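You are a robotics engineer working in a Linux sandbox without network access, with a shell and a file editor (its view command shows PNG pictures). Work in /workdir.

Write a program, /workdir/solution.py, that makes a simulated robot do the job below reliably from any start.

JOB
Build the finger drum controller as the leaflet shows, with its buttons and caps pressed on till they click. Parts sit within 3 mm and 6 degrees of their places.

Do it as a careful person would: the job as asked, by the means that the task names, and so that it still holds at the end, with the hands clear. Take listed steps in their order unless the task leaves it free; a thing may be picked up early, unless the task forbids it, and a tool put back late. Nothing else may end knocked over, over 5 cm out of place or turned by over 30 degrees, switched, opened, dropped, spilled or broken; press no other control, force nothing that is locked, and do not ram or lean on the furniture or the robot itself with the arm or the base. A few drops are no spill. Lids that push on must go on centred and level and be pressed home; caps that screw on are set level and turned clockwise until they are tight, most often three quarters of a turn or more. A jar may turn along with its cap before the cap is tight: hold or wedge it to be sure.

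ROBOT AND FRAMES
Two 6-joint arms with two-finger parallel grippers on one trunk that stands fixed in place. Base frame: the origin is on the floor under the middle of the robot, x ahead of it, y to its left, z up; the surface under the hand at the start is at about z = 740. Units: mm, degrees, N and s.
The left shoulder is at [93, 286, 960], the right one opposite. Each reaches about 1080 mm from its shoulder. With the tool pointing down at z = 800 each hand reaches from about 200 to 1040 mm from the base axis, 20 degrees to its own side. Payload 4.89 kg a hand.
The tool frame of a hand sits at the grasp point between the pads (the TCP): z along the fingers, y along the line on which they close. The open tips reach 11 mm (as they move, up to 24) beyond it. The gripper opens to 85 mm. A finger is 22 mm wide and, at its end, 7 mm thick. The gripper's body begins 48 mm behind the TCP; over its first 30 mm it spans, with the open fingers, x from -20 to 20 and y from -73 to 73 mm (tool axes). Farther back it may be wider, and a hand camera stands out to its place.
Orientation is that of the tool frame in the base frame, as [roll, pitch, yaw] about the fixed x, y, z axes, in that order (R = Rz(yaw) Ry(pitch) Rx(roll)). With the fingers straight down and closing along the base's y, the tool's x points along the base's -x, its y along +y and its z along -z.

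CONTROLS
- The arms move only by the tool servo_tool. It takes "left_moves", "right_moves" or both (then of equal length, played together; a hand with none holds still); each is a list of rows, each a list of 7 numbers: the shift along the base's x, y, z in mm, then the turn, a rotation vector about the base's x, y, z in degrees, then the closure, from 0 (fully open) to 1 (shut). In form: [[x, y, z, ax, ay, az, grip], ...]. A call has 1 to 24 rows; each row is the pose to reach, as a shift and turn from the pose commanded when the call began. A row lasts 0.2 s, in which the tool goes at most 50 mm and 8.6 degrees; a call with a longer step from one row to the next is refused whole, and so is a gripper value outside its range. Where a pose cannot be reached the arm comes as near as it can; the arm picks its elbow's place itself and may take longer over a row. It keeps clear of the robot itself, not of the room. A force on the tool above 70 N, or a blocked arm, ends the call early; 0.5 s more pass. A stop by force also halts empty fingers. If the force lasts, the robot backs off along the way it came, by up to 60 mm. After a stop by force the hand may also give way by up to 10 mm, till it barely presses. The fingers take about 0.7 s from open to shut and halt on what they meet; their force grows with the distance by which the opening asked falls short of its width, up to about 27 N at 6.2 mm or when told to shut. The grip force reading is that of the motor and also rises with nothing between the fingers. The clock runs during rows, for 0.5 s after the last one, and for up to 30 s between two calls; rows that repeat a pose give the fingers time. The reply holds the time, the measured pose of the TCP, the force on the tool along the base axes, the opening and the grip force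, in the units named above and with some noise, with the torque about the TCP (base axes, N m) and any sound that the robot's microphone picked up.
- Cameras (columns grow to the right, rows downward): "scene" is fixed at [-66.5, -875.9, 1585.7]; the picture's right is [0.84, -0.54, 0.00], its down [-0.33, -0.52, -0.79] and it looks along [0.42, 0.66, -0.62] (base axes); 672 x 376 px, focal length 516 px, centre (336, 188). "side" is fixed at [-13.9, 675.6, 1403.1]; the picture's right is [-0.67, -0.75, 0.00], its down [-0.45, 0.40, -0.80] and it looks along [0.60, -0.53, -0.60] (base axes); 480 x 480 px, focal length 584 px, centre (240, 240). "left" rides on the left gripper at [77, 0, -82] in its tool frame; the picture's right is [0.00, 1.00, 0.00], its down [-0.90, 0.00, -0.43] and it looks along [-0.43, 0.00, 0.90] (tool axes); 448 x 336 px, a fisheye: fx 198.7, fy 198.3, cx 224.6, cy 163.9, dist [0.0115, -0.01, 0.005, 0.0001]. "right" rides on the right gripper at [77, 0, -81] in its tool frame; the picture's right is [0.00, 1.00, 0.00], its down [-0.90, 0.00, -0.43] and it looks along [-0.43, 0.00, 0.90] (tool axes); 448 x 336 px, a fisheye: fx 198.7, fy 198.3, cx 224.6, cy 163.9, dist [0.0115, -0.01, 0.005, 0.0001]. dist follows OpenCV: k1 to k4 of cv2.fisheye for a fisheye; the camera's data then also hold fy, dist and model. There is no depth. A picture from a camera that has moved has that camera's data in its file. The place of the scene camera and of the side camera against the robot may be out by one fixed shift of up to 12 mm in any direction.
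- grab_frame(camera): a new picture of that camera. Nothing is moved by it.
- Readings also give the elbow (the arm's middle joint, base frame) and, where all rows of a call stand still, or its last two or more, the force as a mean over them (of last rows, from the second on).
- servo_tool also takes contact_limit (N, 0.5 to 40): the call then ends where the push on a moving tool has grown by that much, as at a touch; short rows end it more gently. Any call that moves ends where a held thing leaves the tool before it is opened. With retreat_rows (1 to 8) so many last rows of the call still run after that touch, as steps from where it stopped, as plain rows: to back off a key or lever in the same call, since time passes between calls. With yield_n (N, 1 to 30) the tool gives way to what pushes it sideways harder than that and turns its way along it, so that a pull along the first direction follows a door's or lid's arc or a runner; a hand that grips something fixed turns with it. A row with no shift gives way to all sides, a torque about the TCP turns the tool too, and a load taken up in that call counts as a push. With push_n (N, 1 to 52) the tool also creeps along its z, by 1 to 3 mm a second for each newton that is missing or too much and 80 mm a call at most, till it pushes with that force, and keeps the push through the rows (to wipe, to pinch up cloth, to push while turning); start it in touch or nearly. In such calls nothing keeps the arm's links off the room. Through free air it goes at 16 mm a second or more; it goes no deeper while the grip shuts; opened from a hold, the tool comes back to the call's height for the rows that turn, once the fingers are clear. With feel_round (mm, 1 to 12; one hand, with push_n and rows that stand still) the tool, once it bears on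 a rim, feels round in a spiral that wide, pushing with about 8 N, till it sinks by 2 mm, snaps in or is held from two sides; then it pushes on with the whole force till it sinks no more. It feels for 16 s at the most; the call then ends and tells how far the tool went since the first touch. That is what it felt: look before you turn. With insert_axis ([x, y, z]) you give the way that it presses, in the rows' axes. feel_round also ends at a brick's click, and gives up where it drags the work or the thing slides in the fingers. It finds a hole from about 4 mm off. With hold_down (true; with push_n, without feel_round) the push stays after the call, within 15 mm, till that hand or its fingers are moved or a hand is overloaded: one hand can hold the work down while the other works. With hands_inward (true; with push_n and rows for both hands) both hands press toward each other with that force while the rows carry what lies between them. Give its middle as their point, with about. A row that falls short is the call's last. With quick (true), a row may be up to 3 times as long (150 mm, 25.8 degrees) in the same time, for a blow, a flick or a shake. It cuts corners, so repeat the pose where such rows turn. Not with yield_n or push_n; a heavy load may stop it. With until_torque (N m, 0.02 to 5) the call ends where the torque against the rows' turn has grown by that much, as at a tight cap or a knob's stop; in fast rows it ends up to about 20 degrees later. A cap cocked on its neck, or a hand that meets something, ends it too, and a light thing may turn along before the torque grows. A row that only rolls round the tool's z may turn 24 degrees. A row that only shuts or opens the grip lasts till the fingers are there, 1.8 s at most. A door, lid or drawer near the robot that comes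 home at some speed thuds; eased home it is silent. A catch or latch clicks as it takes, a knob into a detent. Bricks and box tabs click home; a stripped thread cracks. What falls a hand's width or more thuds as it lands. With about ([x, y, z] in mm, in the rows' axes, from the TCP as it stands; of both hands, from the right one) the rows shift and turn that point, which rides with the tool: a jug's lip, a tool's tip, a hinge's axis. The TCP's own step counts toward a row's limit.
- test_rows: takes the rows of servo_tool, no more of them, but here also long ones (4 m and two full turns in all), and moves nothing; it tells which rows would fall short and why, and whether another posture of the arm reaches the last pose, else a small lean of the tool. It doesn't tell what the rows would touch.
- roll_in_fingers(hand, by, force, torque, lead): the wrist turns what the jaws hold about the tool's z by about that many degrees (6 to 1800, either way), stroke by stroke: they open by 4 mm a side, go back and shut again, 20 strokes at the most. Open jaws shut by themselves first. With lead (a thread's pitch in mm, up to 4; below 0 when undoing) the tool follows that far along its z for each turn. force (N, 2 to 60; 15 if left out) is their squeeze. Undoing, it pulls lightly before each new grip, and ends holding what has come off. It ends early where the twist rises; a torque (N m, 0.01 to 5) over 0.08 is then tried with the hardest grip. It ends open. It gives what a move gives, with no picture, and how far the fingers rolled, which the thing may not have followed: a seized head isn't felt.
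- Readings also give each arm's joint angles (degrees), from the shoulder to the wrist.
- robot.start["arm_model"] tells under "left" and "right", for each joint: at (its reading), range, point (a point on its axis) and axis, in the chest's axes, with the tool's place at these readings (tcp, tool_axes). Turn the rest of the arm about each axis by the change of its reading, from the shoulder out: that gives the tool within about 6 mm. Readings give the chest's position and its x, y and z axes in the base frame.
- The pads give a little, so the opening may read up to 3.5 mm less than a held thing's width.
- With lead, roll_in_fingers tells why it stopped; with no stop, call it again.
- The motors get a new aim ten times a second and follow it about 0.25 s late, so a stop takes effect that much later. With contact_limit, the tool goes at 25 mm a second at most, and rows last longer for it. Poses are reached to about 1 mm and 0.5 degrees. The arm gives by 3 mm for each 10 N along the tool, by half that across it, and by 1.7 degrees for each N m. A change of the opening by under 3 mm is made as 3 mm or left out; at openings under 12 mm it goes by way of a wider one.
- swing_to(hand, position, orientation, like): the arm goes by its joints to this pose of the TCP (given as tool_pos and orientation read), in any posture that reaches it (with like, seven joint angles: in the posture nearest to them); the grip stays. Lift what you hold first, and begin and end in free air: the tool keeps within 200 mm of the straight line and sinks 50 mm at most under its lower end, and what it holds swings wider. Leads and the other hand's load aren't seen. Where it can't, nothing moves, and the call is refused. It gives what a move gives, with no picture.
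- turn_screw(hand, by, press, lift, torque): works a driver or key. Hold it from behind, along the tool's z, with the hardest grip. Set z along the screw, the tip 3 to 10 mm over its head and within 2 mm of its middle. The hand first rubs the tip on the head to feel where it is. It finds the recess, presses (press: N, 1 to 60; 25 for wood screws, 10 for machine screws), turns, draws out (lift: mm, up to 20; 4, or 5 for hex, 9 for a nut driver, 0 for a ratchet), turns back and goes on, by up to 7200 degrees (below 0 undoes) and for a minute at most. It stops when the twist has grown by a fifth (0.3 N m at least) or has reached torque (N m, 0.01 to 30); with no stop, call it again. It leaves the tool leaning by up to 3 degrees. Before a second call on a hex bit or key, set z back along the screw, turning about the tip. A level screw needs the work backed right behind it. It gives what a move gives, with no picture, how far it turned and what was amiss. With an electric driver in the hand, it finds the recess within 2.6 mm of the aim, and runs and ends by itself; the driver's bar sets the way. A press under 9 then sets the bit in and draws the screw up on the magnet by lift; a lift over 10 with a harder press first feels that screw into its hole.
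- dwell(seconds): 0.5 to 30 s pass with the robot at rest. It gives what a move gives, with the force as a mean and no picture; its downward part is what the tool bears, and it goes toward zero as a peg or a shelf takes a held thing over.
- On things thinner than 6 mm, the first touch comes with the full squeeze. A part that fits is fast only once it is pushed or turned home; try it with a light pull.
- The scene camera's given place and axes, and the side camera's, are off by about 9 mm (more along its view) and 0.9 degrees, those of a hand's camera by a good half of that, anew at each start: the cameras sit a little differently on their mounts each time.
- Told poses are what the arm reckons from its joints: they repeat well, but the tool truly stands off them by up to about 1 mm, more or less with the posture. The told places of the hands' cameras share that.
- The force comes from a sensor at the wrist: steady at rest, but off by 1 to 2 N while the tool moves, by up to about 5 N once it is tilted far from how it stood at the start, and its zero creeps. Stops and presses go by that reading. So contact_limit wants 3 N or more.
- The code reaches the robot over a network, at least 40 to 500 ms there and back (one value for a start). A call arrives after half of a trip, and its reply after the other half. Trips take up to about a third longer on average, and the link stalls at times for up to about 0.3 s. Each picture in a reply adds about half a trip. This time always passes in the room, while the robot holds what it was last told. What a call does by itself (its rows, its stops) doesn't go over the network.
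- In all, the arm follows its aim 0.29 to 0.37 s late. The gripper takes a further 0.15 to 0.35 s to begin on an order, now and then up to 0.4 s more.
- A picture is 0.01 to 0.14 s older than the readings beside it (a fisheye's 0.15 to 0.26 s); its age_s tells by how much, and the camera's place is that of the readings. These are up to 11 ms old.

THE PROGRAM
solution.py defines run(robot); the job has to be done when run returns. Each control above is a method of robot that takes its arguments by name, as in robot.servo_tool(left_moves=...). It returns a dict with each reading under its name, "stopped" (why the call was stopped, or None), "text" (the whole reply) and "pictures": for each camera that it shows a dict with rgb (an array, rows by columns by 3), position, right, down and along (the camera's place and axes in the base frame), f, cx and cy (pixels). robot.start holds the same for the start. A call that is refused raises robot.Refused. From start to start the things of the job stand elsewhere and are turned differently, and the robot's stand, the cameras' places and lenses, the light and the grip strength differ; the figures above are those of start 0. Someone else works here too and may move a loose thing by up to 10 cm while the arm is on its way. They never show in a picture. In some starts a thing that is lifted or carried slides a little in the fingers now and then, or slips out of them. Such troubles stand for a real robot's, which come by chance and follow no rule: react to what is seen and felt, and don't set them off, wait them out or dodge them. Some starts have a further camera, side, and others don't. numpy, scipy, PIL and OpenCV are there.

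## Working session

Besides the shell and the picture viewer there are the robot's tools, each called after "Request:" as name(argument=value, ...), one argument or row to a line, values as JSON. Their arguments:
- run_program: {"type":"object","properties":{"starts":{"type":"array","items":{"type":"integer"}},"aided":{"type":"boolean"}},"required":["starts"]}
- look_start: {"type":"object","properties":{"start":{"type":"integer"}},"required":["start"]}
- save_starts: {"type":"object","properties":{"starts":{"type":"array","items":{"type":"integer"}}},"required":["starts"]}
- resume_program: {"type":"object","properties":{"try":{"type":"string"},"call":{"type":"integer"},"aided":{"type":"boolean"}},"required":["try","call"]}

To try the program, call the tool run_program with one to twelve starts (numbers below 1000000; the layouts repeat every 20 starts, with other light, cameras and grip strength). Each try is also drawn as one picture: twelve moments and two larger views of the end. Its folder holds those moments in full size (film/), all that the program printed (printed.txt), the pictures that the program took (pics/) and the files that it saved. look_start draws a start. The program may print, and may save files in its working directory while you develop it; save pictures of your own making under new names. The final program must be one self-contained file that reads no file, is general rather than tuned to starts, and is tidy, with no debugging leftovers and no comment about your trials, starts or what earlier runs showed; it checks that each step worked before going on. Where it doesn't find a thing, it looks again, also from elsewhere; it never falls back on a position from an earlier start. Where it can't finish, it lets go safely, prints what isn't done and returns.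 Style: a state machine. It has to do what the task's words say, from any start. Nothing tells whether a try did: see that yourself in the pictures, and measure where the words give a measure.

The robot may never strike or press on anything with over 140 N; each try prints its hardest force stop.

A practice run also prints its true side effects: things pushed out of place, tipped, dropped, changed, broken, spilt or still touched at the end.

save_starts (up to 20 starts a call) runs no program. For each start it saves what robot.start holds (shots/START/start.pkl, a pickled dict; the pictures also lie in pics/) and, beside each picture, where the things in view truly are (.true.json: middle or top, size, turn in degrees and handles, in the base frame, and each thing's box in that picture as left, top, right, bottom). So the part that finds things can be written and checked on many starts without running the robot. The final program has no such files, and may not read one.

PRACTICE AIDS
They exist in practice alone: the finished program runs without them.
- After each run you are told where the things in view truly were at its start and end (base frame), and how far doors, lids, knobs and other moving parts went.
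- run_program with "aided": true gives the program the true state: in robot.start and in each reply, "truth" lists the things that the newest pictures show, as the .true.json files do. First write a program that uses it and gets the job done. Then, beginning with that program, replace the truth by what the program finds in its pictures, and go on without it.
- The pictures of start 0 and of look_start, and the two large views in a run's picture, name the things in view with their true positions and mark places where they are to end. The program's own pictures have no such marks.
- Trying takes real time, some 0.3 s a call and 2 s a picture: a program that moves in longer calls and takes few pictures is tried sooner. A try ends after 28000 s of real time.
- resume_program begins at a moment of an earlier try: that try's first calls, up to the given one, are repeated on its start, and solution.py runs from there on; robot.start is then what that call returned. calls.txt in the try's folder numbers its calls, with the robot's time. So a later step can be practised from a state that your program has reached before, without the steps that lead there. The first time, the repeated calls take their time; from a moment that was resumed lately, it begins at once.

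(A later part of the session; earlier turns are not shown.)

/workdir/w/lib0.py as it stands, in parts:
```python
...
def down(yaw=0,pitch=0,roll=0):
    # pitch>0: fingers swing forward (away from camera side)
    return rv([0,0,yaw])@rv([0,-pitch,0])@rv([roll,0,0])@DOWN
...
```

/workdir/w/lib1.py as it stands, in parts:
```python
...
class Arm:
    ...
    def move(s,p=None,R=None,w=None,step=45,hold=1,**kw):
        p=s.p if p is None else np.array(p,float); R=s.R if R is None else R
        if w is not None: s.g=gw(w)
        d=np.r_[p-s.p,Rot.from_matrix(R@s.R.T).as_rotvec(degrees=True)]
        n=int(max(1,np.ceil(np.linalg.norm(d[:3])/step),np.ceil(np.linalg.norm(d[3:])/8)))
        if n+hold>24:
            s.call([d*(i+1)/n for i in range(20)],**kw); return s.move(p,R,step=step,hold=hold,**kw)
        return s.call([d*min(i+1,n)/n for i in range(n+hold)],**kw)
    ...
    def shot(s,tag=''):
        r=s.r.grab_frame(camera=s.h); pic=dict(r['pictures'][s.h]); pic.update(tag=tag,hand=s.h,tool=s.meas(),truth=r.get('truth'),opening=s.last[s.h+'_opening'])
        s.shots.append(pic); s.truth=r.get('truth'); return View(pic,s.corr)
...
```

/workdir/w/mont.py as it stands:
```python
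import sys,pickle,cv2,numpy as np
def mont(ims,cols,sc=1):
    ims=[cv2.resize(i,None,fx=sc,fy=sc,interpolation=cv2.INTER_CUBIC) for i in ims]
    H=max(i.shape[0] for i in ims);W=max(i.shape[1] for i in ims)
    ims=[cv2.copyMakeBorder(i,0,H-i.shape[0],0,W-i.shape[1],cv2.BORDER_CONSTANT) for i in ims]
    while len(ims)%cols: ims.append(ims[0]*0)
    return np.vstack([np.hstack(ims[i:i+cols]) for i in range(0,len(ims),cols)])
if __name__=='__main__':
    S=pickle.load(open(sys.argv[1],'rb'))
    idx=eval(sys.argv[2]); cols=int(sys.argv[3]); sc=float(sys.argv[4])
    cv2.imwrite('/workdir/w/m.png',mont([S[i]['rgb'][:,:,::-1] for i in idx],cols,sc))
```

Request:
resume_program(
  try="009_start0",
  call=164,
  aided=true,
)

```text
start 0: the program ran to its end; ended at 382 s after 92 calls; force stops 0; side effects: none; picture: runs/010_start0/film.png
truly, at the start (base frame, mm): controller case middle [638.0, 75.0, 766.0], turned -90.0 degrees; green circuit board middle [643.0, -187.0, 766.0], turned -90.0 degrees; cream top panel middle [638.0, 340.0, 765.0], turned -90.0 degrees; red arcade button middle [398.0, 211.0, 753.0], turned -78.0 degrees; yellow arcade button middle [481.0, 445.0, 762.0], turned -136.0 degrees; blue arcade button middle [485.0, 188.0, 762.0], turned 68.0 degrees; blue arcade button middle [440.0, 283.0, 762.0], turned -104.0 degrees; red arcade button middle [343.0, 383.0, 753.0], turned -106.0 degrees; yellow arcade button middle [479.0, 368.0, 762.0], turned -158.0 degrees; silver encoder cap middle [446.0, 19.0, 757.0], turned 40.0 degrees; silver encoder cap middle [499.0, -38.0, 757.0], turned 178.0 degrees; silver encoder cap middle [487.0, -186.0, 757.0], turned 116.0 degrees; silver encoder cap middle [602.0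, -332.0, 748.0], turned 87.0 degrees; orange fader cap middle [496.0, -330.0, 747.0], turned -115.0 degrees; grey project board middle [593.0, 75.0, 748.0], turned -90.0 degrees; teal band t-shirt middle [628.0, 669.0, 776.0], its own corners (two of the hem, then the upper outer ends) [[623.0, 748.0, 745.0], [631.0, 676.0, 745.0], [529.0, 619.0, 745.0], [704.0, 723.0, 745.0]], the middle of its top edge [605.0, 585.0, 749.0], 21% lying open
truly, at the end (base frame, mm): controller case middle [639.0, 74.0, 766.0], turned -90.0 degrees; green circuit board middle [639.0, 75.0, 776.0], turned -90.0 degrees; cream top panel middle [639.0, 74.0, 786.0], turned -90.0 degrees; red arcade button middle [637.0, 146.0, 780.0], turned -78.0 degrees; yellow arcade button middle [637.0, 98.0, 780.0], turned -137.0 degrees; blue arcade button middle [637.0, 50.0, 780.0], turned 54.0 degrees; blue arcade button middle [589.0, 146.0, 780.0], turned -104.0 degrees; red arcade button middle [589.0, 98.0, 780.0], turned -105.0 degrees; yellow arcade button middle [589.0, 50.0, 780.0], turned -158.0 degrees; silver encoder cap middle [691.0, 147.0, 791.0], turned 39.0 degrees; silver encoder cap middle [703.0, 95.0, 790.0], turned -87.0 degrees; silver encoder cap middle [691.0, 51.0, 791.0], turned 113.0 degrees; silver encoder cap middle [691.0, 3.0, 791.0], turned 87.0 degrees; orange fader cap middle [496.0, -330.0, 747.0], turned -115.0 degrees; grey project board middle [594.0, 75.0, 748.0], turned -90.0 degrees; controller leaflet middle [871.0, 97.0, 873.0], turned -88.0 degrees
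truly, parts that move: cooler swing button slides from 0 (shut) to 1 (open) mm: -0 at the start, -0 to -0 on the way, -0 at the end; cooler cool button slides from 0 (shut) to 1 (open) mm: -0 at the start, -0 to -0 on the way, -0 at the end
op 18.6 299.4 STOP
   TRUTH silver encoder cap [692.0, 98.0, 802.0] 178.0 0
   TRUTH silver encoder cap [702.0, 94.0, 790.0] -87.0 90
  {} at [691.4  97.5 835.4] F [ 0.9 -0.2 -0.5] op 0.0 303.4
  {'contact_limit': 4} at [690.2  98.  823.4] F [-0.1  0.   1.2] op 0.0 307.4 STOP
  {'push_n': 10} at [690.1  98.  823.2] F [-2.7 -1.5 10. ] op 0.0 309.6
  {'push_n': 20} at [690.3  98.1 823.2] F [-4.1 -2.  16.3] op 0.0 311.9
   TRUTH silver encoder cap [703.0, 94.0, 790.0] -87.0 90
-- 2 (0, 2)
  {} at [ 486.9 -186.6  777.7] F [0.3 0.5 0.5] op 18.6 319.9
   TRUTH silver encoder cap [691.0, 51.0, 806.0] 116.0 0
  {'contact_limit': 4} at [690.5  52.  821.8] F [ 0.  -0.7  1.1] op 18.6 328.4 STOP
   TRUTH silver encoder cap [691.0, 51.0, 802.0] 116.0 0
  {'push_n': 10, 'feel_round': 4} at [690.5  50.7 810.1] F [-0.4 -0.4  1.4] op 18.6 333.1 the right tool went since the first touch: [0.0, -1.3, -11.4] heard: snap stopped in row 8 (right hand): it sank and bears again, or is held from two sides; the commanded pose is now the measured one
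   TRUTH silver encoder cap [691.0, 50.0, 791.0] 113.0 0
   TRUTH silver encoder cap [691.0, 50.0, 791.0] 113.0 0
  {} at [690.4  50.8 835.5] F [0.1 0.  0.1] op 0.0 337.6
  {'contact_limit': 4} at [690.3  50.3 823.7] F [0.2 0.4 1.2] op 0.0 341.8 STOP
  {'push_n': 10} at [690.3  50.3 823.7] F [-1.7 -0.8 10.1] op 0.0 344.0
  {'push_n': 20} at [690.4  50.4 823.6] F [-3.8 -2.9 19.6] op 0.0 346.3
   TRUTH silver encoder cap [691.0, 50.0, 791.0] 113.0 0
-- 3 (2.5, 1)
  {} at [ 602.4 -332.8  774.5] F [0.3 0.1 0.9] op 18.6 354.7
   TRUTH silver encoder cap [692.0, 3.0, 805.0] 87.0 1
  {'contact_limit': 4} at [692.8   3.4 827.8] F [0.4 0.5 0.3] op 18.6 363.0 STOP
   TRUTH silver encoder cap [693.0, 3.0, 802.0] 87.0 1
  {'push_n': 10, 'feel_round': 4} at [691.    3.1 816.9] F [-0.2 -0.6  0.4] op 18.6 367.1 the right tool went since the first touch: [-1.8, 0.0, -10.6] heard: snap stopped in row 8 (right hand): it sank and bears again, or is held from two sides; the commanded pose is now the measured one
   TRUTH silver encoder cap [691.0, 3.0, 791.0] 87.0 0
   TRUTH silver encoder cap [691.0, 3.0, 791.0] 87.0 0
  {} at [690.8   3.4 834.4] F [ 0.5 -0.2 -0.5] op 0.0 370.8
  {'contact_limit': 4} at [690.6   2.6 823.6] F [ 0.3  0.7 -0.1] op 0.0 374.7 STOP
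  {'push_n': 10} at [690.7   2.6 823.5] F [-1.7 -0.8  9.4] op 0.0 376.9
  {'push_n': 20} at [690.8   2.7 823.4] F [-4.9 -2.7 21.5] op 0.0 379.2
   TRUTH silver encoder cap [691.0, 3.0, 791.0] 87.0 0
```

```bash
cd /workdir; R=$(ls -d runs/* | tail -1); cat $R/printed.txt | head -24 | cut -c1-250; python3 - <<E
import sys; sys.path.insert(0,'w')
from mont import *
A=pickle.load(open('runs/009_start0/shots.pkl','rb')); B=pickle.load(open('$R/shots.pkl','rb'))
sel=[s for s in A if s['tag'] in('over',)][:3]+[A[4],A[8]]+[s for s in B if s['tag'] in('over',)]+[B[4]]
ims=[s['rgb'][130:260,164:284,::-1] for s in sel]
cv2.imwrite('w/m.png',np.vstack([mont(ims,5,3),cv2.resize(np.hstack([B[-1]['rgb'][:,:,::-1],B[-2]['rgb'][:,:,::-1]]),(1800,675),interpolation=cv2.INTER_CUBIC)]))
E
```

```text
  FIT [638.25  74.14 781.55   0.09  -0.18 -89.99] 163
-- 0 (0, 0)
  {} at [446.3  17.7 777.8] F [-0.2 -0.5 -0.1] op 18.6 261.3
   TRUTH silver encoder cap [691.0, 145.0, 805.0] 39.0 0
  {'contact_limit': 4} at [690.2 146.3 812.4] F [0.4 0.1 1.4] op 18.6 271.6 STOP
   TRUTH silver encoder cap [690.0, 146.0, 792.0] 39.0 0
   TRUTH silver encoder cap [690.0, 146.0, 792.0] 39.0 0
  {} at [690.2 146.4 834.8] F [ 0.5  0.3 -1. ] op 0.0 275.7
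  {'contact_limit': 4} at [690.3 146.9 825. ] F [-0.1 -0.1  1.5] op 0.0 279.3 STOP
  {'push_n': 10} at [690.4 146.5 823.5] F [0.3 0.4 9.2] op 0.0 281.6 heard: snap
  {'push_n': 20} at [690.5 146.6 823.4] F [-2.  -1.7 20.3] op 0.0 283.8
   TRUTH silver encoder cap [690.0, 146.0, 791.0] 39.0 0
-- 1 (1, 0)
  {} at [499.1 -38.3 777.6] F [-0.1  0.1 -0.1] op 18.6 291.5
   TRUTH silver encoder cap [692.0, 98.0, 805.0] 178.0 0
  {'contact_limit': 4} at [691.6  98.2 821.5] F [0.5 0.7 0.7] op 18.6 299.4 STOP
   TRUTH silver encoder cap [692.0, 98.0, 802.0] 178.0 0
   TRUTH silver encoder cap [702.0, 94.0, 790.0] -87.0 90
  {} at [691.4  97.5 835.4] F [ 0.9 -0.2 -0.5] op 0.0 303.4
  {'contact_limit': 4} at [690.2  98.  823.4] F [-0.1  0.   1.2] op 0.0 307.4 STOP
  {'push_n': 10} at [690.1  98.  823.2] F [-2.7 -1.5 10. ] op 0.0 309.6
  {'push_n': 20} at [690.3  98.1 823.2] F [-4.1 -2.  16.3] op 0.0 311.9
   TRUTH silver encoder cap [703.0, 94.0, 790.0] -87.0 90
-- 2 (0, 2)
```

View /workdir/w/m.png

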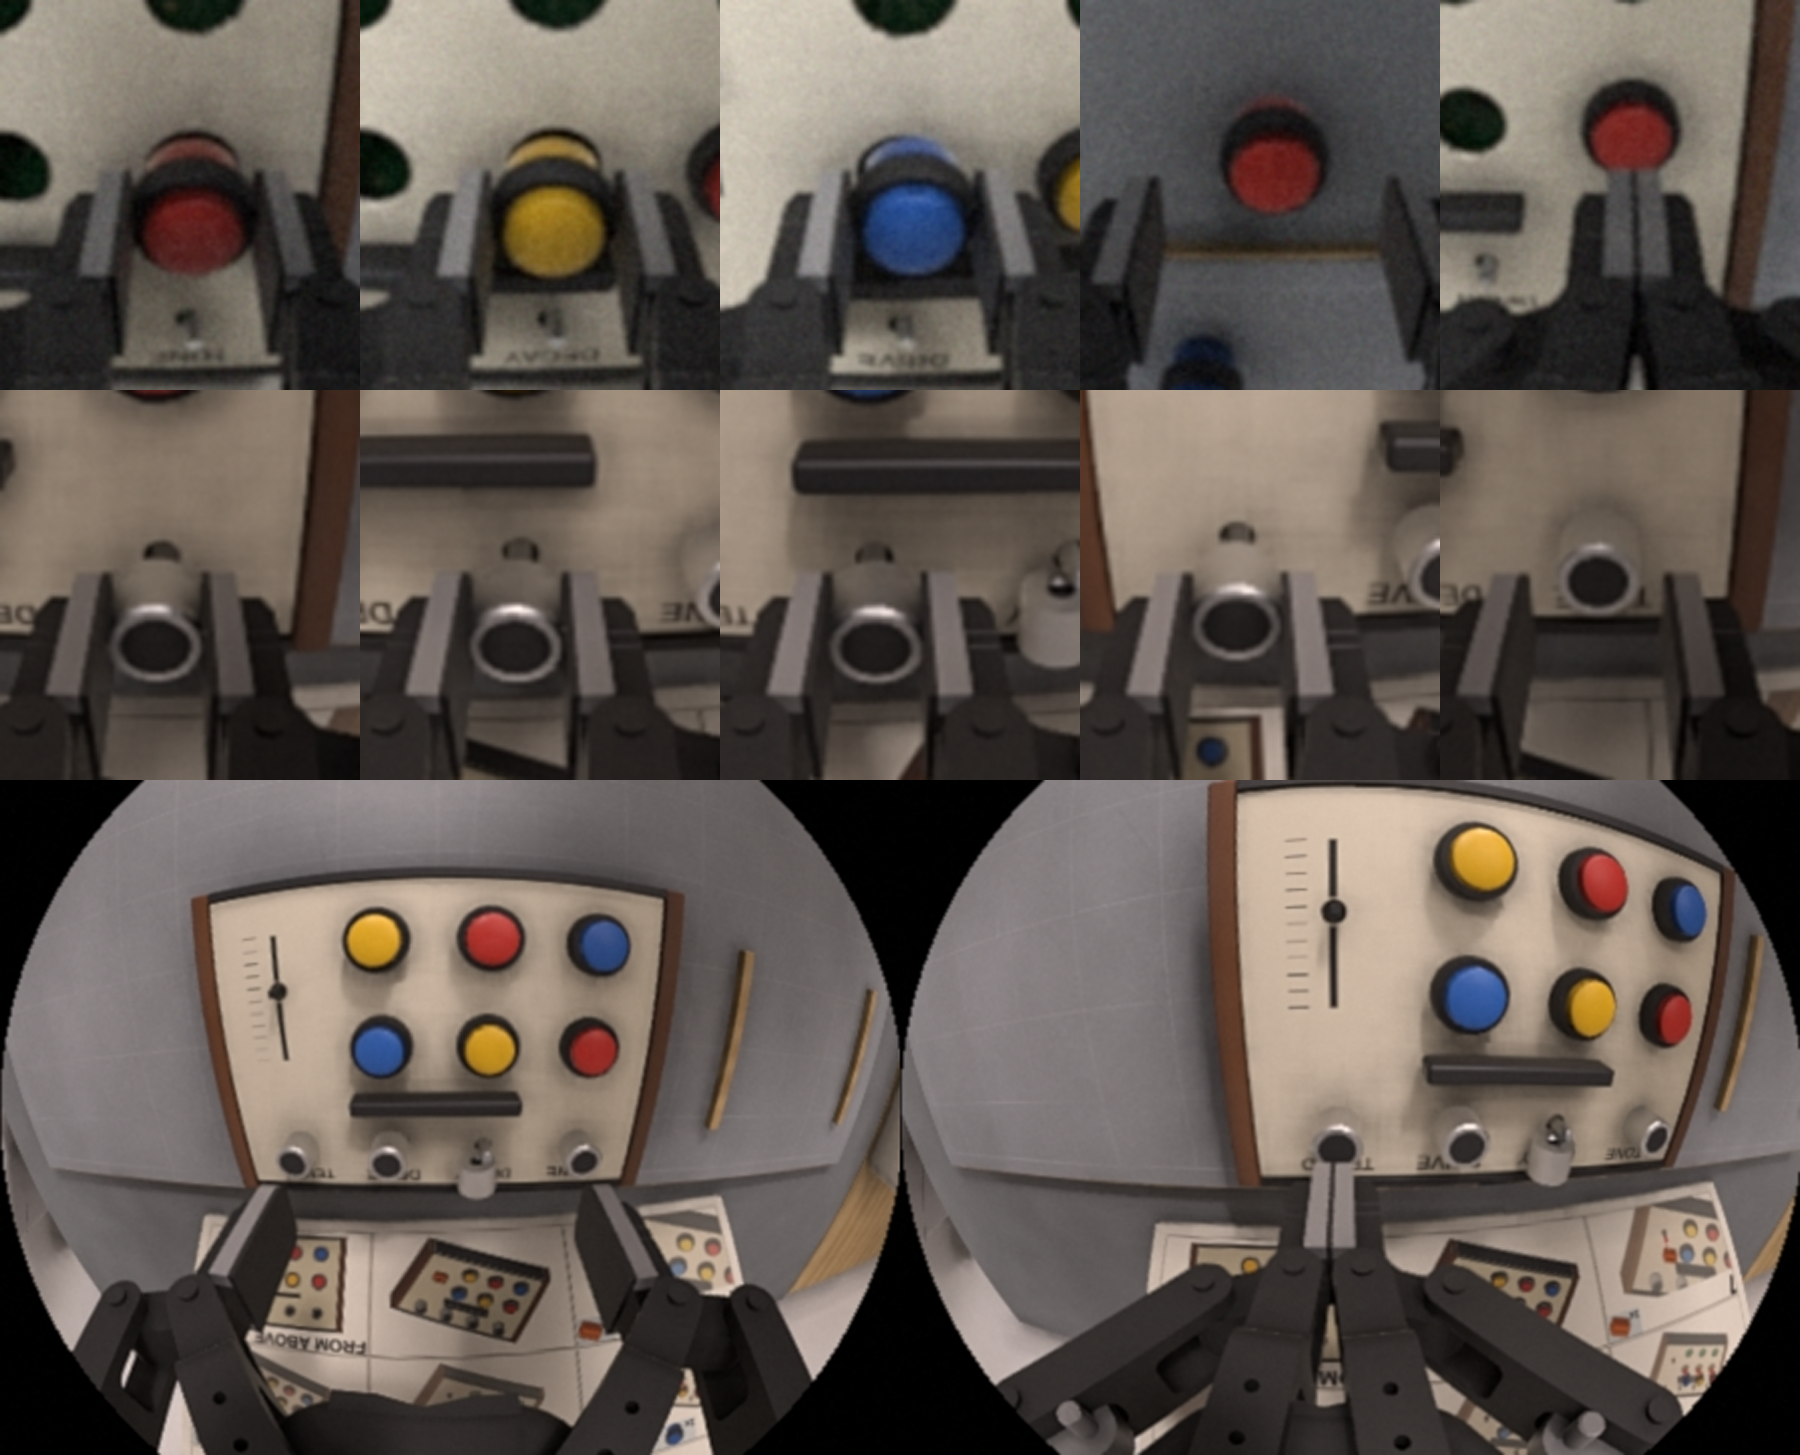

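```bash
cd /workdir; for d in runs/00[4-9]* runs/010*; do echo $d $(stat -c %y $d/solution.py | cut -c12-19) $(stat -c %y $d/film.png | cut -c12-19); done; cat > solution.py <<'E'
import sys,os
sys.path.insert(0,'/workdir/w')
from lib1 import *
def view(a,target,dist,yaw,pitch,roll=0,tag=''):
    R=down(yaw,pitch,roll)
    ax=R@np.array([-0.43,0,0.90]); cam=np.array(target)-ax*dist
    a.move(cam-R@np.array([77,0,-82.]),R,hold=2); a.shot(tag)
def run(robot):
    S=[]; L=Arm(robot,'left',np.zeros(6),S); A=Arm(robot,'right',np.zeros(6),S)
    T={}
    def upd(tr):
        for t in tr: T[(t['name'],tuple(t['centre']))]=t
    def get(n): return [t for t in T.values() if n in t['name']]
    upd(robot.start['truth'])
    pcb=np.array(get('circuit')[0]['centre']); pan=np.array(get('panel')[0]['centre']); case=np.array(get('case')[0]['centre'])
    bx,by=(pcb[:2]+pan[:2])/2-[47,0]
    L.move([480,by+430,1000]); 
    V=[(0,-25,0,170),(0,5,0,230),(90,-10,0,190),(-90,-10,0,190),(0,-10,20,190)]
    for y,p,r,d in V: view(A,[*pcb[:2],750],d,y,p,r,'pcb')
    view(A,[*case[:2],760],220,0,-15,0,'case'); view(A,[*case[:2],760],220,90,-15,0,'case')
    A.move([case[0]+40,by-60,930],down(0,25),hold=2); A.shot('leaf')
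    for y in(-80,-310): view(A,[bx-110,by+y,740],270,0,-15,0,'survey'); upd(A.truth)
    def close(a,t):
        c=t['centre']; az=0
        view(a,c,150,0,0,0,'part'); S[-1]['part']=t
        view(a,c,150,90 if a is A else -90,0,0,'part'); S[-1]['part']=t
        if t['tilt']>20:
            view(a,c,150,-90 if a is A else 90,0,0,'part'); S[-1]['part']=t
    for t in sorted(get('encoder'),key=lambda t:-t['tilt'])[:2]+get('fader'): close(A,t)
    A.move([450,by-450,1000],down())
    for y,p,r,d in V: view(L,[*pan[:2],760],d,y,p,r,'panel')
    view(L,[*case[:2],760],220,-90,-15,0,'case')
    for y in(100,330): view(L,[bx-110,by+y,740],270,0,-15,0,'survey'); upd(L.truth)
    for t in sorted(get('arcade'),key=lambda t:-t['tilt'])[:3]: close(L,t)
    pickle.dump(S,open('shots.pkl','wb'))
E
```

```text
runs/004_start0 08:08:51 00:00:00
runs/005_start0 08:18:45 00:00:00
runs/006_start0 08:21:58 00:00:00
runs/007_start0 08:28:11 00:00:00
runs/008_start3 08:31:58 00:00:00
runs/009_start0 08:36:45 00:00:00
runs/010_start0 08:46:14 00:00:00
```

Request:
run_program(
  starts=[21,47,69,90,113,138,155,179],
  aided=true,
)

```text
start 21: the program ran to its end; ended at 138 s after 73 calls; force stops 0; side effects: none; picture: runs/011_start21/film.png
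truly, at the start (base frame, mm): controller case middle [689.0, -16.0, 766.0], turned -104.0 degrees; green circuit board middle [707.0, -284.0, 766.0], turned -90.0 degrees; cream top panel middle [700.0, 243.0, 765.0], turned -90.0 degrees; red arcade button middle [551.0, 83.0, 762.0], turned -90.0 degrees; yellow arcade button middle [447.0, 314.0, 753.0], turned -81.0 degrees; blue arcade button middle [417.0, 225.0, 754.0], turned -136.0 degrees; blue arcade button middle [413.0, 37.0, 753.0], turned -52.0 degrees; red arcade button middle [419.0, 122.0, 754.0], turned -99.0 degrees; yellow arcade button middle [551.0, 143.0, 762.0], turned -90.0 degrees; silver encoder cap middle [404.0, -18.0, 748.0], turned -44.0 degrees; silver encoder cap middle [587.0, -182.0, 757.0], turned 1.0 degrees; silver encoder cap middle [417.0, -272.0, 748.0], turned 150.0 degrees; silver encoder cap middle [439.0, -231.0, 748.0], turned -2.0 degrees; orange fader cap middle [465.0, -431.0, 747.0], turned 143.0 degrees; grey project board middle [656.0, -22.0, 748.0], turned -90.0 degrees
truly, at the end (base frame, mm): controller case middle [689.0, -16.0, 766.0], turned -104.0 degrees; green circuit board middle [707.0, -284.0, 766.0], turned -90.0 degrees; cream top panel middle [700.0, 243.0, 765.0], turned -90.0 degrees; red arcade button middle [551.0, 83.0, 762.0], turned -90.0 degrees; yellow arcade button middle [447.0, 314.0, 753.0], turned -81.0 degrees; blue arcade button middle [417.0, 225.0, 754.0], turned -136.0 degrees; blue arcade button middle [413.0, 37.0, 753.0], turned -52.0 degrees; red arcade button middle [419.0, 122.0, 754.0], turned -99.0 degrees; yellow arcade button middle [551.0, 143.0, 762.0], turned -90.0 degrees; silver encoder cap middle [404.0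, -18.0, 748.0], turned -44.0 degrees; silver encoder cap middle [587.0, -182.0, 757.0], turned 1.0 degrees; silver encoder cap middle [417.0, -272.0, 748.0], turned 150.0 degrees; silver encoder cap middle [439.0, -231.0, 748.0], turned -2.0 degrees; orange fader cap middle [465.0, -431.0, 747.0], turned 143.0 degrees; grey project board middle [656.0, -22.0, 748.0], turned -90.0 degrees; cooler power button middle [639.0, -763.0, 760.0], slid to -0.0 (shut 0.0, open 1.0)
truly, parts that move: cooler power button slides from 0 (shut) to 1 (open) mm: -0 at the start, -0 to -0 on the way, -0 at the end

start 47: the program ran to its end; ended at 116 s after 64 calls; force stops 0; side effects: none; picture: runs/011_start47/film.png
truly, at the start (base frame, mm): controller case middle [792.0, -4.0, 766.0], turned 180.0 degrees; green circuit board middle [793.0, -237.0, 766.0], turned -90.0 degrees; cream top panel middle [788.0, 290.0, 765.0], turned -90.0 degrees; red arcade button middle [531.0, 204.0, 753.0], turned -17.0 degrees; yellow arcade button middle [548.0, 399.0, 753.0], turned 118.0 degrees; blue arcade button middle [634.0, 123.0, 762.0], turned 35.0 degrees; blue arcade button middle [589.0, 284.0, 762.0], turned 139.0 degrees; red arcade button middle [507.0, 142.0, 753.0], turned -170.0 degrees; yellow arcade button middle [719.0, 121.0, 762.0], turned 176.0 degrees; silver encoder cap middle [496.0, -80.0, 748.0], turned 109.0 degrees; silver encoder cap middle [650.0, -51.0, 757.0], turned -110.0 degrees; silver encoder cap middle [592.0, -225.0, 757.0], turned 146.0 degrees; silver encoder cap middle [645.0, -253.0, 757.0], turned -47.0 degrees; orange fader cap middle [583.0, -385.0, 747.0], turned -139.0 degrees; teal band t-shirt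 middle [778.0, 619.0, 776.0], its own corners (two of the hem, then the upper outer ends) [[773.0, 698.0, 745.0], [781.0, 626.0, 745.0], [679.0, 569.0, 745.0], [854.0, 673.0, 745.0]], the middle of its top edge [754.0, 534.0, 749.0], 21% lying open; grey project board middle [743.0, 25.0, 748.0], turned -90.0 degrees
truly, at the end (base frame, mm): controller case middle [792.0, -4.0, 766.0], turned 180.0 degrees; green circuit board middle [793.0, -237.0, 766.0], turned -90.0 degrees; cream top panel middle [788.0, 290.0, 765.0], turned -90.0 degrees; red arcade button middle [516.0, 261.0, 753.0], turned -17.0 degrees; yellow arcade button middle [548.0, 399.0, 753.0], turned 118.0 degrees; blue arcade button middle [634.0, 123.0, 762.0], turned 35.0 degrees; blue arcade button middle [589.0, 284.0, 762.0], turned 139.0 degrees; red arcade button middle [507.0, 142.0, 753.0], turned -170.0 degrees; yellow arcade button middle [719.0, 121.0, 762.0], turned 176.0 degrees; silver encoder cap middle [496.0, -80.0, 748.0], turned 109.0 degrees; silver encoder cap middle [650.0, -51.0, 757.0], turned -110.0 degrees; silver encoder cap middle [592.0, -225.0, 757.0], turned 146.0 degrees; silver encoder cap middle [645.0, -253.0, 757.0], turned -47.0 degrees; orange fader cap middle [583.0, -385.0, 747.0], turned -139.0 degrees; grey project board middle [743.0, 25.0, 748.0], turned -90.0 degrees; controller leaflet middle [1032.0, 25.0, 873.0], turned -90.0 degrees
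truly, parts that move: cooler swing button slides from 0 (shut) to 1 (open) mm: -0 at the start, -0 to -0 on the way, -0 at the end; seventh cooler louvre turns from 0 (shut) to 35 (open) degrees: 0 at the start, 0 to 0 on the way, 0 at the end

start 69: the program ran to its end; ended at 134 s after 67 calls; force stops 0; side effects: none; picture: runs/011_start69/film.png
truly, at the start (base frame, mm): controller case middle [698.0, 168.0, 766.0], turned -90.0 degrees; green circuit board middle [704.0, -94.0, 766.0], turned -90.0 degrees; cream top panel middle [697.0, 433.0, 765.0], turned -90.0 degrees; red arcade button middle [409.0, 249.0, 753.0], turned -110.0 degrees; yellow arcade button middle [415.0, 514.0, 753.0], turned -101.0 degrees; blue arcade button middle [504.0, 461.0, 762.0], turned -24.0 degrees; blue arcade button middle [473.0, 261.0, 753.0], turned -52.0 degrees; red arcade button middle [552.0, 339.0, 762.0], turned 170.0 degrees; yellow arcade button middle [425.0, 414.0, 753.0], turned -163.0 degrees; silver encoder cap middle [534.0, 120.0, 757.0], turned 74.0 degrees; silver encoder cap middle [467.0, 18.0, 748.0], turned 11.0 degrees; silver encoder cap middle [544.0, -95.0, 757.0], turned -10.0 degrees; silver encoder cap middle [550.0, -239.0, 749.0], turned -1.0 degrees; orange fader cap middle [506.0, -204.0, 756.0], turned 65.0 degrees; grey project board middle [653.0, 168.0, 748.0], turned -90.0 degrees
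truly, at the end (base frame, mm): controller case middle [698.0, 168.0, 766.0], turned -90.0 degrees; green circuit board middle [704.0, -94.0, 766.0], turned -90.0 degrees; cream top panel middle [697.0, 433.0, 765.0], turned -90.0 degrees; red arcade button middle [409.0, 249.0, 753.0], turned -110.0 degrees; yellow arcade button middle [415.0, 514.0, 753.0], turned -101.0 degrees; blue arcade button middle [504.0, 461.0, 762.0], turned -24.0 degrees; blue arcade button middle [473.0, 261.0, 753.0], turned -52.0 degrees; red arcade button middle [552.0, 339.0, 762.0], turned 170.0 degrees; yellow arcade button middle [425.0, 414.0, 753.0], turned -163.0 degrees; silver encoder cap middle [534.0, 120.0, 757.0], turned 74.0 degrees; silver encoder cap middle [467.0, 18.0, 748.0], turned 11.0 degrees; silver encoder cap middle [544.0, -95.0, 757.0], turned -10.0 degrees; silver encoder cap middle [550.0, -239.0, 749.0], turned -1.0 degrees; orange fader cap middle [506.0, -204.0, 756.0], turned 65.0 degrees; grey project board middle [653.0, 168.0, 748.0], turned -90.0 degrees; teal band t-shirt middle [678.0, 769.0, 776.0], its own corners (two of the hem, then the upper outer ends) [[673.0, 848.0, 745.0], [681.0, 776.0, 745.0], [579.0, 719.0, 745.0], [755.0, 823.0, 745.0]], the middle of its top edge [655.0, 685.0, 749.0], 21% lying open
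truly, parts that move: cooler swing button slides from 0 (shut) to 1 (open) mm: -0 at the start, -0 to -0 on the way, -0 at the end; cooler cool button slides from 0 (shut) to 1 (open) mm: -0 at the start, -0 to -0 on the way, -0 at the end

start 90: the program ran to its end; ended at 138 s after 73 calls; force stops 0; side effects: none; picture: runs/011_start90/film.png
truly, at the start (base frame, mm): controller case middle [638.0, 75.0, 766.0], turned -90.0 degrees; green circuit board middle [643.0, -187.0, 766.0], turned -90.0 degrees; cream top panel middle [638.0, 340.0, 765.0], turned -90.0 degrees; red arcade button middle [385.0, 141.0, 753.0], turned -125.0 degrees; yellow arcade button middle [496.0, 512.0, 753.0], turned -16.0 degrees; blue arcade button middle [352.0, 204.0, 753.0], turned -80.0 degrees; blue arcade button middle [481.0, 248.0, 762.0], turned -140.0 degrees; red arcade button middle [375.0, 379.0, 753.0], turned 1.0 degrees; yellow arcade button middle [413.0, 299.0, 754.0], turned 105.0 degrees; silver encoder cap middle [399.0, 78.0, 748.0], turned 160.0 degrees; silver encoder cap middle [413.0, -87.0, 748.0], turned -113.0 degrees; silver encoder cap middle [380.0, -193.0, 748.0], turned -129.0 degrees; silver encoder cap middle [458.0, -158.0, 757.0], turned -27.0 degrees; orange fader cap middle [393.0, -253.0, 747.0], turned -81.0 degrees; grey project board middle [593.0, 75.0, 748.0], turned -90.0 degrees; controller leaflet middle [866.0, 100.0, 873.0], turned -89.0 degrees
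truly, at the end (base frame, mm): controller case middle [638.0, 75.0, 766.0], turned -90.0 degrees; green circuit board middle [643.0, -187.0, 766.0], turned -90.0 degrees; cream top panel middle [638.0, 340.0, 765.0], turned -90.0 degrees; red arcade button middle [385.0, 141.0, 753.0], turned -125.0 degrees; yellow arcade button middle [496.0, 512.0, 753.0], turned -16.0 degrees; blue arcade button middle [352.0, 204.0, 753.0], turned -80.0 degrees; blue arcade button middle [481.0, 248.0, 762.0], turned -140.0 degrees; red arcade button middle [375.0, 379.0, 753.0], turned 1.0 degrees; yellow arcade button middle [413.0, 299.0, 754.0], turned 105.0 degrees; silver encoder cap middle [399.0, 78.0, 748.0], turned 160.0 degrees; silver encoder cap middle [413.0, -87.0, 748.0], turned -113.0 degrees; silver encoder cap middle [380.0, -193.0, 748.0], turned -129.0 degrees; silver encoder cap middle [458.0, -158.0, 757.0], turned -27.0 degrees; orange fader cap middle [393.0, -253.0, 747.0], turned -81.0 degrees; grey project board middle [593.0, 75.0, 748.0], turned -90.0 degrees; cooler cool button middle [648.0, -600.0, 760.0], slid to -0.0 (shut 0.0, open 1.0)
truly, parts that move: cooler cool button slides from 0 (shut) to 1 (open) mm: -0 at the start, -0 to -0 on the way, -0 at the end

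start 113: the program ran to its end; ended at 135 s after 67 calls; force stops 0; side effects: none; picture: runs/011_start113/film.png
truly, at the start (base frame, mm): controller case middle [738.0, 75.0, 766.0], turned -90.0 degrees; green circuit board middle [743.0, -187.0, 766.0], turned -90.0 degrees; cream top panel middle [738.0, 340.0, 765.0], turned -90.0 degrees; red arcade button middle [483.0, 169.0, 753.0], turned -157.0 degrees; yellow arcade button middle [551.0, 446.0, 762.0], turned -17.0 degrees; blue arcade button middle [606.0, 121.0, 762.0], turned -155.0 degrees; blue arcade button middle [620.0, 186.0, 762.0], turned 45.0 degrees; red arcade button middle [485.0, 228.0, 753.0], turned 79.0 degrees; yellow arcade button middle [430.0, 293.0, 753.0], turned -7.0 degrees; silver encoder cap middle [480.0, -10.0, 748.0], turned 54.0 degrees; silver encoder cap middle [641.0, -73.0, 757.0], turned 22.0 degrees; silver encoder cap middle [475.0, -122.0, 748.0], turned -102.0 degrees; silver encoder cap middle [479.0, -190.0, 748.0], turned 3.0 degrees; orange fader cap middle [517.0, -273.0, 751.0], turned 26.0 degrees; teal band t-shirt middle [728.0, 669.0, 776.0], its own corners (two of the hem, then the upper outer ends) [[723.0, 748.0, 745.0], [731.0, 676.0, 745.0], [629.0, 619.0, 745.0], [804.0, 723.0, 745.0]], the middle of its top edge [705.0, 584.0, 749.0], 21% lying open; shirt basket middle [718.0, 672.0, 785.0], turned 180.0 degrees
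truly, at the end (base frame, mm): controller case middle [738.0, 75.0, 766.0], turned -90.0 degrees; green circuit board middle [743.0, -187.0, 766.0], turned -90.0 degrees; cream top panel middle [738.0, 340.0, 765.0], turned -90.0 degrees; red arcade button middle [483.0, 169.0, 753.0], turned -157.0 degrees; yellow arcade button middle [551.0, 446.0, 762.0], turned -17.0 degrees; blue arcade button middle [606.0, 121.0, 762.0], turned -155.0 degrees; blue arcade button middle [620.0, 186.0, 762.0], turned 45.0 degrees; red arcade button middle [485.0, 228.0, 753.0], turned 79.0 degrees; yellow arcade button middle [430.0, 293.0, 753.0], turned -7.0 degrees; silver encoder cap middle [480.0, -10.0, 748.0], turned 54.0 degrees; silver encoder cap middle [607.0, -33.0, 757.0], turned 14.0 degrees; silver encoder cap middle [475.0, -122.0, 748.0], turned -102.0 degrees; silver encoder cap middle [479.0, -190.0, 748.0], turned 3.0 degrees; orange fader cap middle [517.0, -273.0, 751.0], turned 26.0 degrees; grey project board middle [693.0, 75.0, 748.0], turned -90.0 degrees; controller leaflet middle [974.0, 88.0, 873.0], turned -89.0 degrees
truly, parts that move: cooler speed button slides from 0 (shut) to 1 (open) mm: -0 at the start, -0 to -0 on the way, -0 at the end

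start 138: the program ran to its end; ended at 141 s after 70 calls; force stops 0; side effects: none; picture: runs/011_start138/film.png
truly, at the start (base frame, mm): controller case middle [800.0, 23.0, 766.0], turned -90.0 degrees; green circuit board middle [803.0, -239.0, 766.0], turned -90.0 degrees; cream top panel middle [802.0, 288.0, 765.0], turned -90.0 degrees; red arcade button middle [643.0, 237.0, 762.0], turned -104.0 degrees; yellow arcade button middle [504.0, 363.0, 753.0], turned -122.0 degrees; blue arcade button middle [488.0, 240.0, 753.0], turned 178.0 degrees; blue arcade button middle [564.0, 174.0, 753.0], turned -80.0 degrees; red arcade button middle [636.0, 189.0, 762.0], turned -87.0 degrees; yellow arcade button middle [512.0, 99.0, 753.0], turned -113.0 degrees; silver encoder cap middle [526.0, -21.0, 748.0], turned 90.0 degrees; silver encoder cap middle [695.0, -27.0, 757.0], turned -82.0 degrees; silver encoder cap middle [679.0, -386.0, 749.0], turned 14.0 degrees; silver encoder cap middle [521.0, -179.0, 748.0], turned -64.0 degrees; orange fader cap middle [590.0, -256.0, 752.0], turned 127.0 degrees; teal band t-shirt middle [778.0, 619.0, 776.0], its own corners (two of the hem, then the upper outer ends) [[773.0, 698.0, 745.0], [781.0, 626.0, 745.0], [679.0, 569.0, 745.0], [854.0, 673.0, 745.0]], the middle of its top edge [754.0, 534.0, 749.0], 21% lying open; shirt basket middle [768.0, 622.0, 785.0], turned 180.0 degrees
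truly, at the end (base frame, mm): controller case middle [800.0, 23.0, 766.0], turned -90.0 degrees; green circuit board middle [803.0, -239.0, 766.0], turned -90.0 degrees; cream top panel middle [802.0, 288.0, 765.0], turned -90.0 degrees; red arcade button middle [643.0, 237.0, 762.0], turned -104.0 degrees; yellow arcade button middle [504.0, 363.0, 753.0], turned -122.0 degrees; blue arcade button middle [488.0, 240.0, 753.0], turned 178.0 degrees; blue arcade button middle [564.0, 174.0, 753.0], turned -80.0 degrees; red arcade button middle [636.0, 189.0, 762.0], turned -87.0 degrees; yellow arcade button middle [512.0, 99.0, 753.0], turned -113.0 degrees; silver encoder cap middle [526.0, -21.0, 748.0], turned 90.0 degrees; silver encoder cap middle [695.0, -27.0, 757.0], turned -82.0 degrees; silver encoder cap middle [679.0, -386.0, 749.0], turned 14.0 degrees; silver encoder cap middle [521.0, -179.0, 748.0], turned -64.0 degrees; orange fader cap middle [590.0, -256.0, 752.0], turned 127.0 degrees; grey project board middle [755.0, 23.0, 748.0], turned -90.0 degrees
truly, parts that move: cooler swing button slides from 0 (shut) to 1 (open) mm: -0 at the start, -0 to -0 on the way, -0 at the end; seventh cooler louvre turns from 0 (shut) to 35 (open) degrees: 0 at the start, 0 to 0 on the way, 0 at the end; cooler cool button slides from 0 (shut) to 1 (open) mm: -0 at the start, -0 to -0 on the way, -0 at the end

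start 155: the program ran to its end; ended at 127 s after 70 calls; force stops 0; side effects: none; picture: runs/011_start155/film.png
truly, at the start (base frame, mm): controller case middle [700.0, -21.0, 766.0], turned -91.0 degrees; green circuit board middle [702.0, -283.0, 766.0], turned -91.0 degrees; cream top panel middle [703.0, 244.0, 765.0], turned -91.0 degrees; red arcade button middle [584.0, 84.0, 762.0], turned 180.0 degrees; yellow arcade button middle [433.0, 343.0, 753.0], turned 167.0 degrees; blue arcade button middle [553.0, 206.0, 762.0], turned -91.0 degrees; blue arcade button middle [489.0, 180.0, 754.0], turned -86.0 degrees; red arcade button middle [507.0, 225.0, 762.0], turned 15.0 degrees; yellow arcade button middle [487.0, 88.0, 754.0], turned 78.0 degrees; silver encoder cap middle [447.0, 2.0, 748.0], turned 13.0 degrees; silver encoder cap middle [417.0, -197.0, 748.0], turned -138.0 degrees; silver encoder cap middle [436.0, -260.0, 748.0], turned -172.0 degrees; silver encoder cap middle [510.0, -262.0, 757.0], turned 74.0 degrees; orange fader cap middle [438.0, -341.0, 747.0], turned 174.0 degrees; grey project board middle [655.0, -20.0, 748.0], turned -91.0 degrees; controller leaflet middle [929.0, 28.0, 873.0], turned -90.0 degrees
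truly, at the end (base frame, mm): controller case middle [700.0, -21.0, 766.0], turned -91.0 degrees; green circuit board middle [702.0, -283.0, 766.0], turned -91.0 degrees; cream top panel middle [703.0, 244.0, 765.0], turned -91.0 degrees; red arcade button middle [584.0, 84.0, 762.0], turned 180.0 degrees; yellow arcade button middle [433.0, 343.0, 753.0], turned 167.0 degrees; blue arcade button middle [553.0, 206.0, 762.0], turned -91.0 degrees; blue arcade button middle [489.0, 180.0, 754.0], turned -86.0 degrees; red arcade button middle [507.0, 225.0, 762.0], turned 15.0 degrees; yellow arcade button middle [487.0, 88.0, 754.0], turned 78.0 degrees; silver encoder cap middle [447.0, 2.0, 748.0], turned 13.0 degrees; silver encoder cap middle [417.0, -197.0, 748.0], turned -138.0 degrees; silver encoder cap middle [436.0, -260.0, 748.0], turned -172.0 degrees; silver encoder cap middle [510.0, -262.0, 757.0], turned 74.0 degrees; orange fader cap middle [438.0, -341.0, 747.0], turned 174.0 degrees; grey project board middle [655.0, -20.0, 748.0], turned -91.0 degrees; cooler cool button middle [698.0, -700.0, 760.0], slid to -0.0 (shut 0.0, open 1.0)
truly, parts that move: cooler cool button slides from 0 (shut) to 1 (open) mm: -0 at the start, -0 to -0 on the way, -0 at the end

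start 179: the program ran to its end; ended at 115 s after 67 calls; force stops 0; side effects: none; picture: runs/011_start179/film.png
truly, at the start (base frame, mm): controller case middle [738.0, 75.0, 766.0], turned -90.0 degrees; green circuit board middle [743.0, -187.0, 766.0], turned -90.0 degrees; cream top panel middle [738.0, 340.0, 765.0], turned -90.0 degrees; red arcade button middle [457.0, 180.0, 753.0], turned 27.0 degrees; yellow arcade button middle [580.0, 435.0, 762.0], turned 56.0 degrees; blue arcade button middle [542.0, 381.0, 762.0], turned 95.0 degrees; blue arcade button middle [602.0, 231.0, 762.0], turned -169.0 degrees; red arcade button middle [540.0, 243.0, 762.0], turned 107.0 degrees; yellow arcade button middle [458.0, 247.0, 753.0], turned -88.0 degrees; silver encoder cap middle [572.0, 10.0, 757.0], turned -55.0 degrees; silver encoder cap middle [619.0, 38.0, 757.0], turned 75.0 degrees; silver encoder cap middle [514.0, -175.0, 749.0], turned 79.0 degrees; silver encoder cap middle [475.0, -167.0, 748.0], turned -119.0 degrees; orange fader cap middle [588.0, -305.0, 756.0], turned -14.0 degrees; grey project board middle [693.0, 75.0, 748.0], turned -90.0 degrees; teal band t-shirt middle [728.0, 669.0, 776.0], its own corners (two of the hem, then the upper outer ends) [[723.0, 748.0, 745.0], [731.0, 676.0, 745.0], [629.0, 619.0, 745.0], [804.0, 723.0, 745.0]], the middle of its top edge [705.0, 584.0, 749.0], 21% lying open
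truly, at the end (base frame, mm): controller case middle [738.0, 75.0, 766.0], turned -90.0 degrees; green circuit board middle [743.0, -187.0, 766.0], turned -90.0 degrees; cream top panel middle [738.0, 340.0, 765.0], turned -90.0 degrees; red arcade button middle [457.0, 180.0, 753.0], turned 27.0 degrees; yellow arcade button middle [580.0, 435.0, 762.0], turned 56.0 degrees; blue arcade button middle [542.0, 381.0, 762.0], turned 95.0 degrees; blue arcade button middle [602.0, 231.0, 762.0], turned -169.0 degrees; red arcade button middle [540.0, 243.0, 762.0], turned 107.0 degrees; yellow arcade button middle [458.0, 247.0, 753.0], turned -88.0 degrees; silver encoder cap middle [572.0, 10.0, 757.0], turned -55.0 degrees; silver encoder cap middle [619.0, 38.0, 757.0], turned 75.0 degrees; silver encoder cap middle [482.0, -237.0, 749.0], turned 54.0 degrees; silver encoder cap middle [475.0, -167.0, 748.0], turned -119.0 degrees; orange fader cap middle [588.0, -305.0, 756.0], turned -14.0 degrees; grey project board middle [693.0, 75.0, 748.0], turned -90.0 degrees; shirt basket middle [718.0, 672.0, 785.0], turned 180.0 degrees
truly, parts that move: cooler swing button slides from 0 (shut) to 1 (open) mm: -0 at the start, -0 to -0 on the way, -0 at the end; cooler cool button slides from 0 (shut) to 1 (open) mm: -0 at the start, -0 to -0 on the way, -0 at the end; cooler speed button slides from 0 (shut) to 1 (open) mm: -0 at the start, -0 to -0 on the way, -0 at the end
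```

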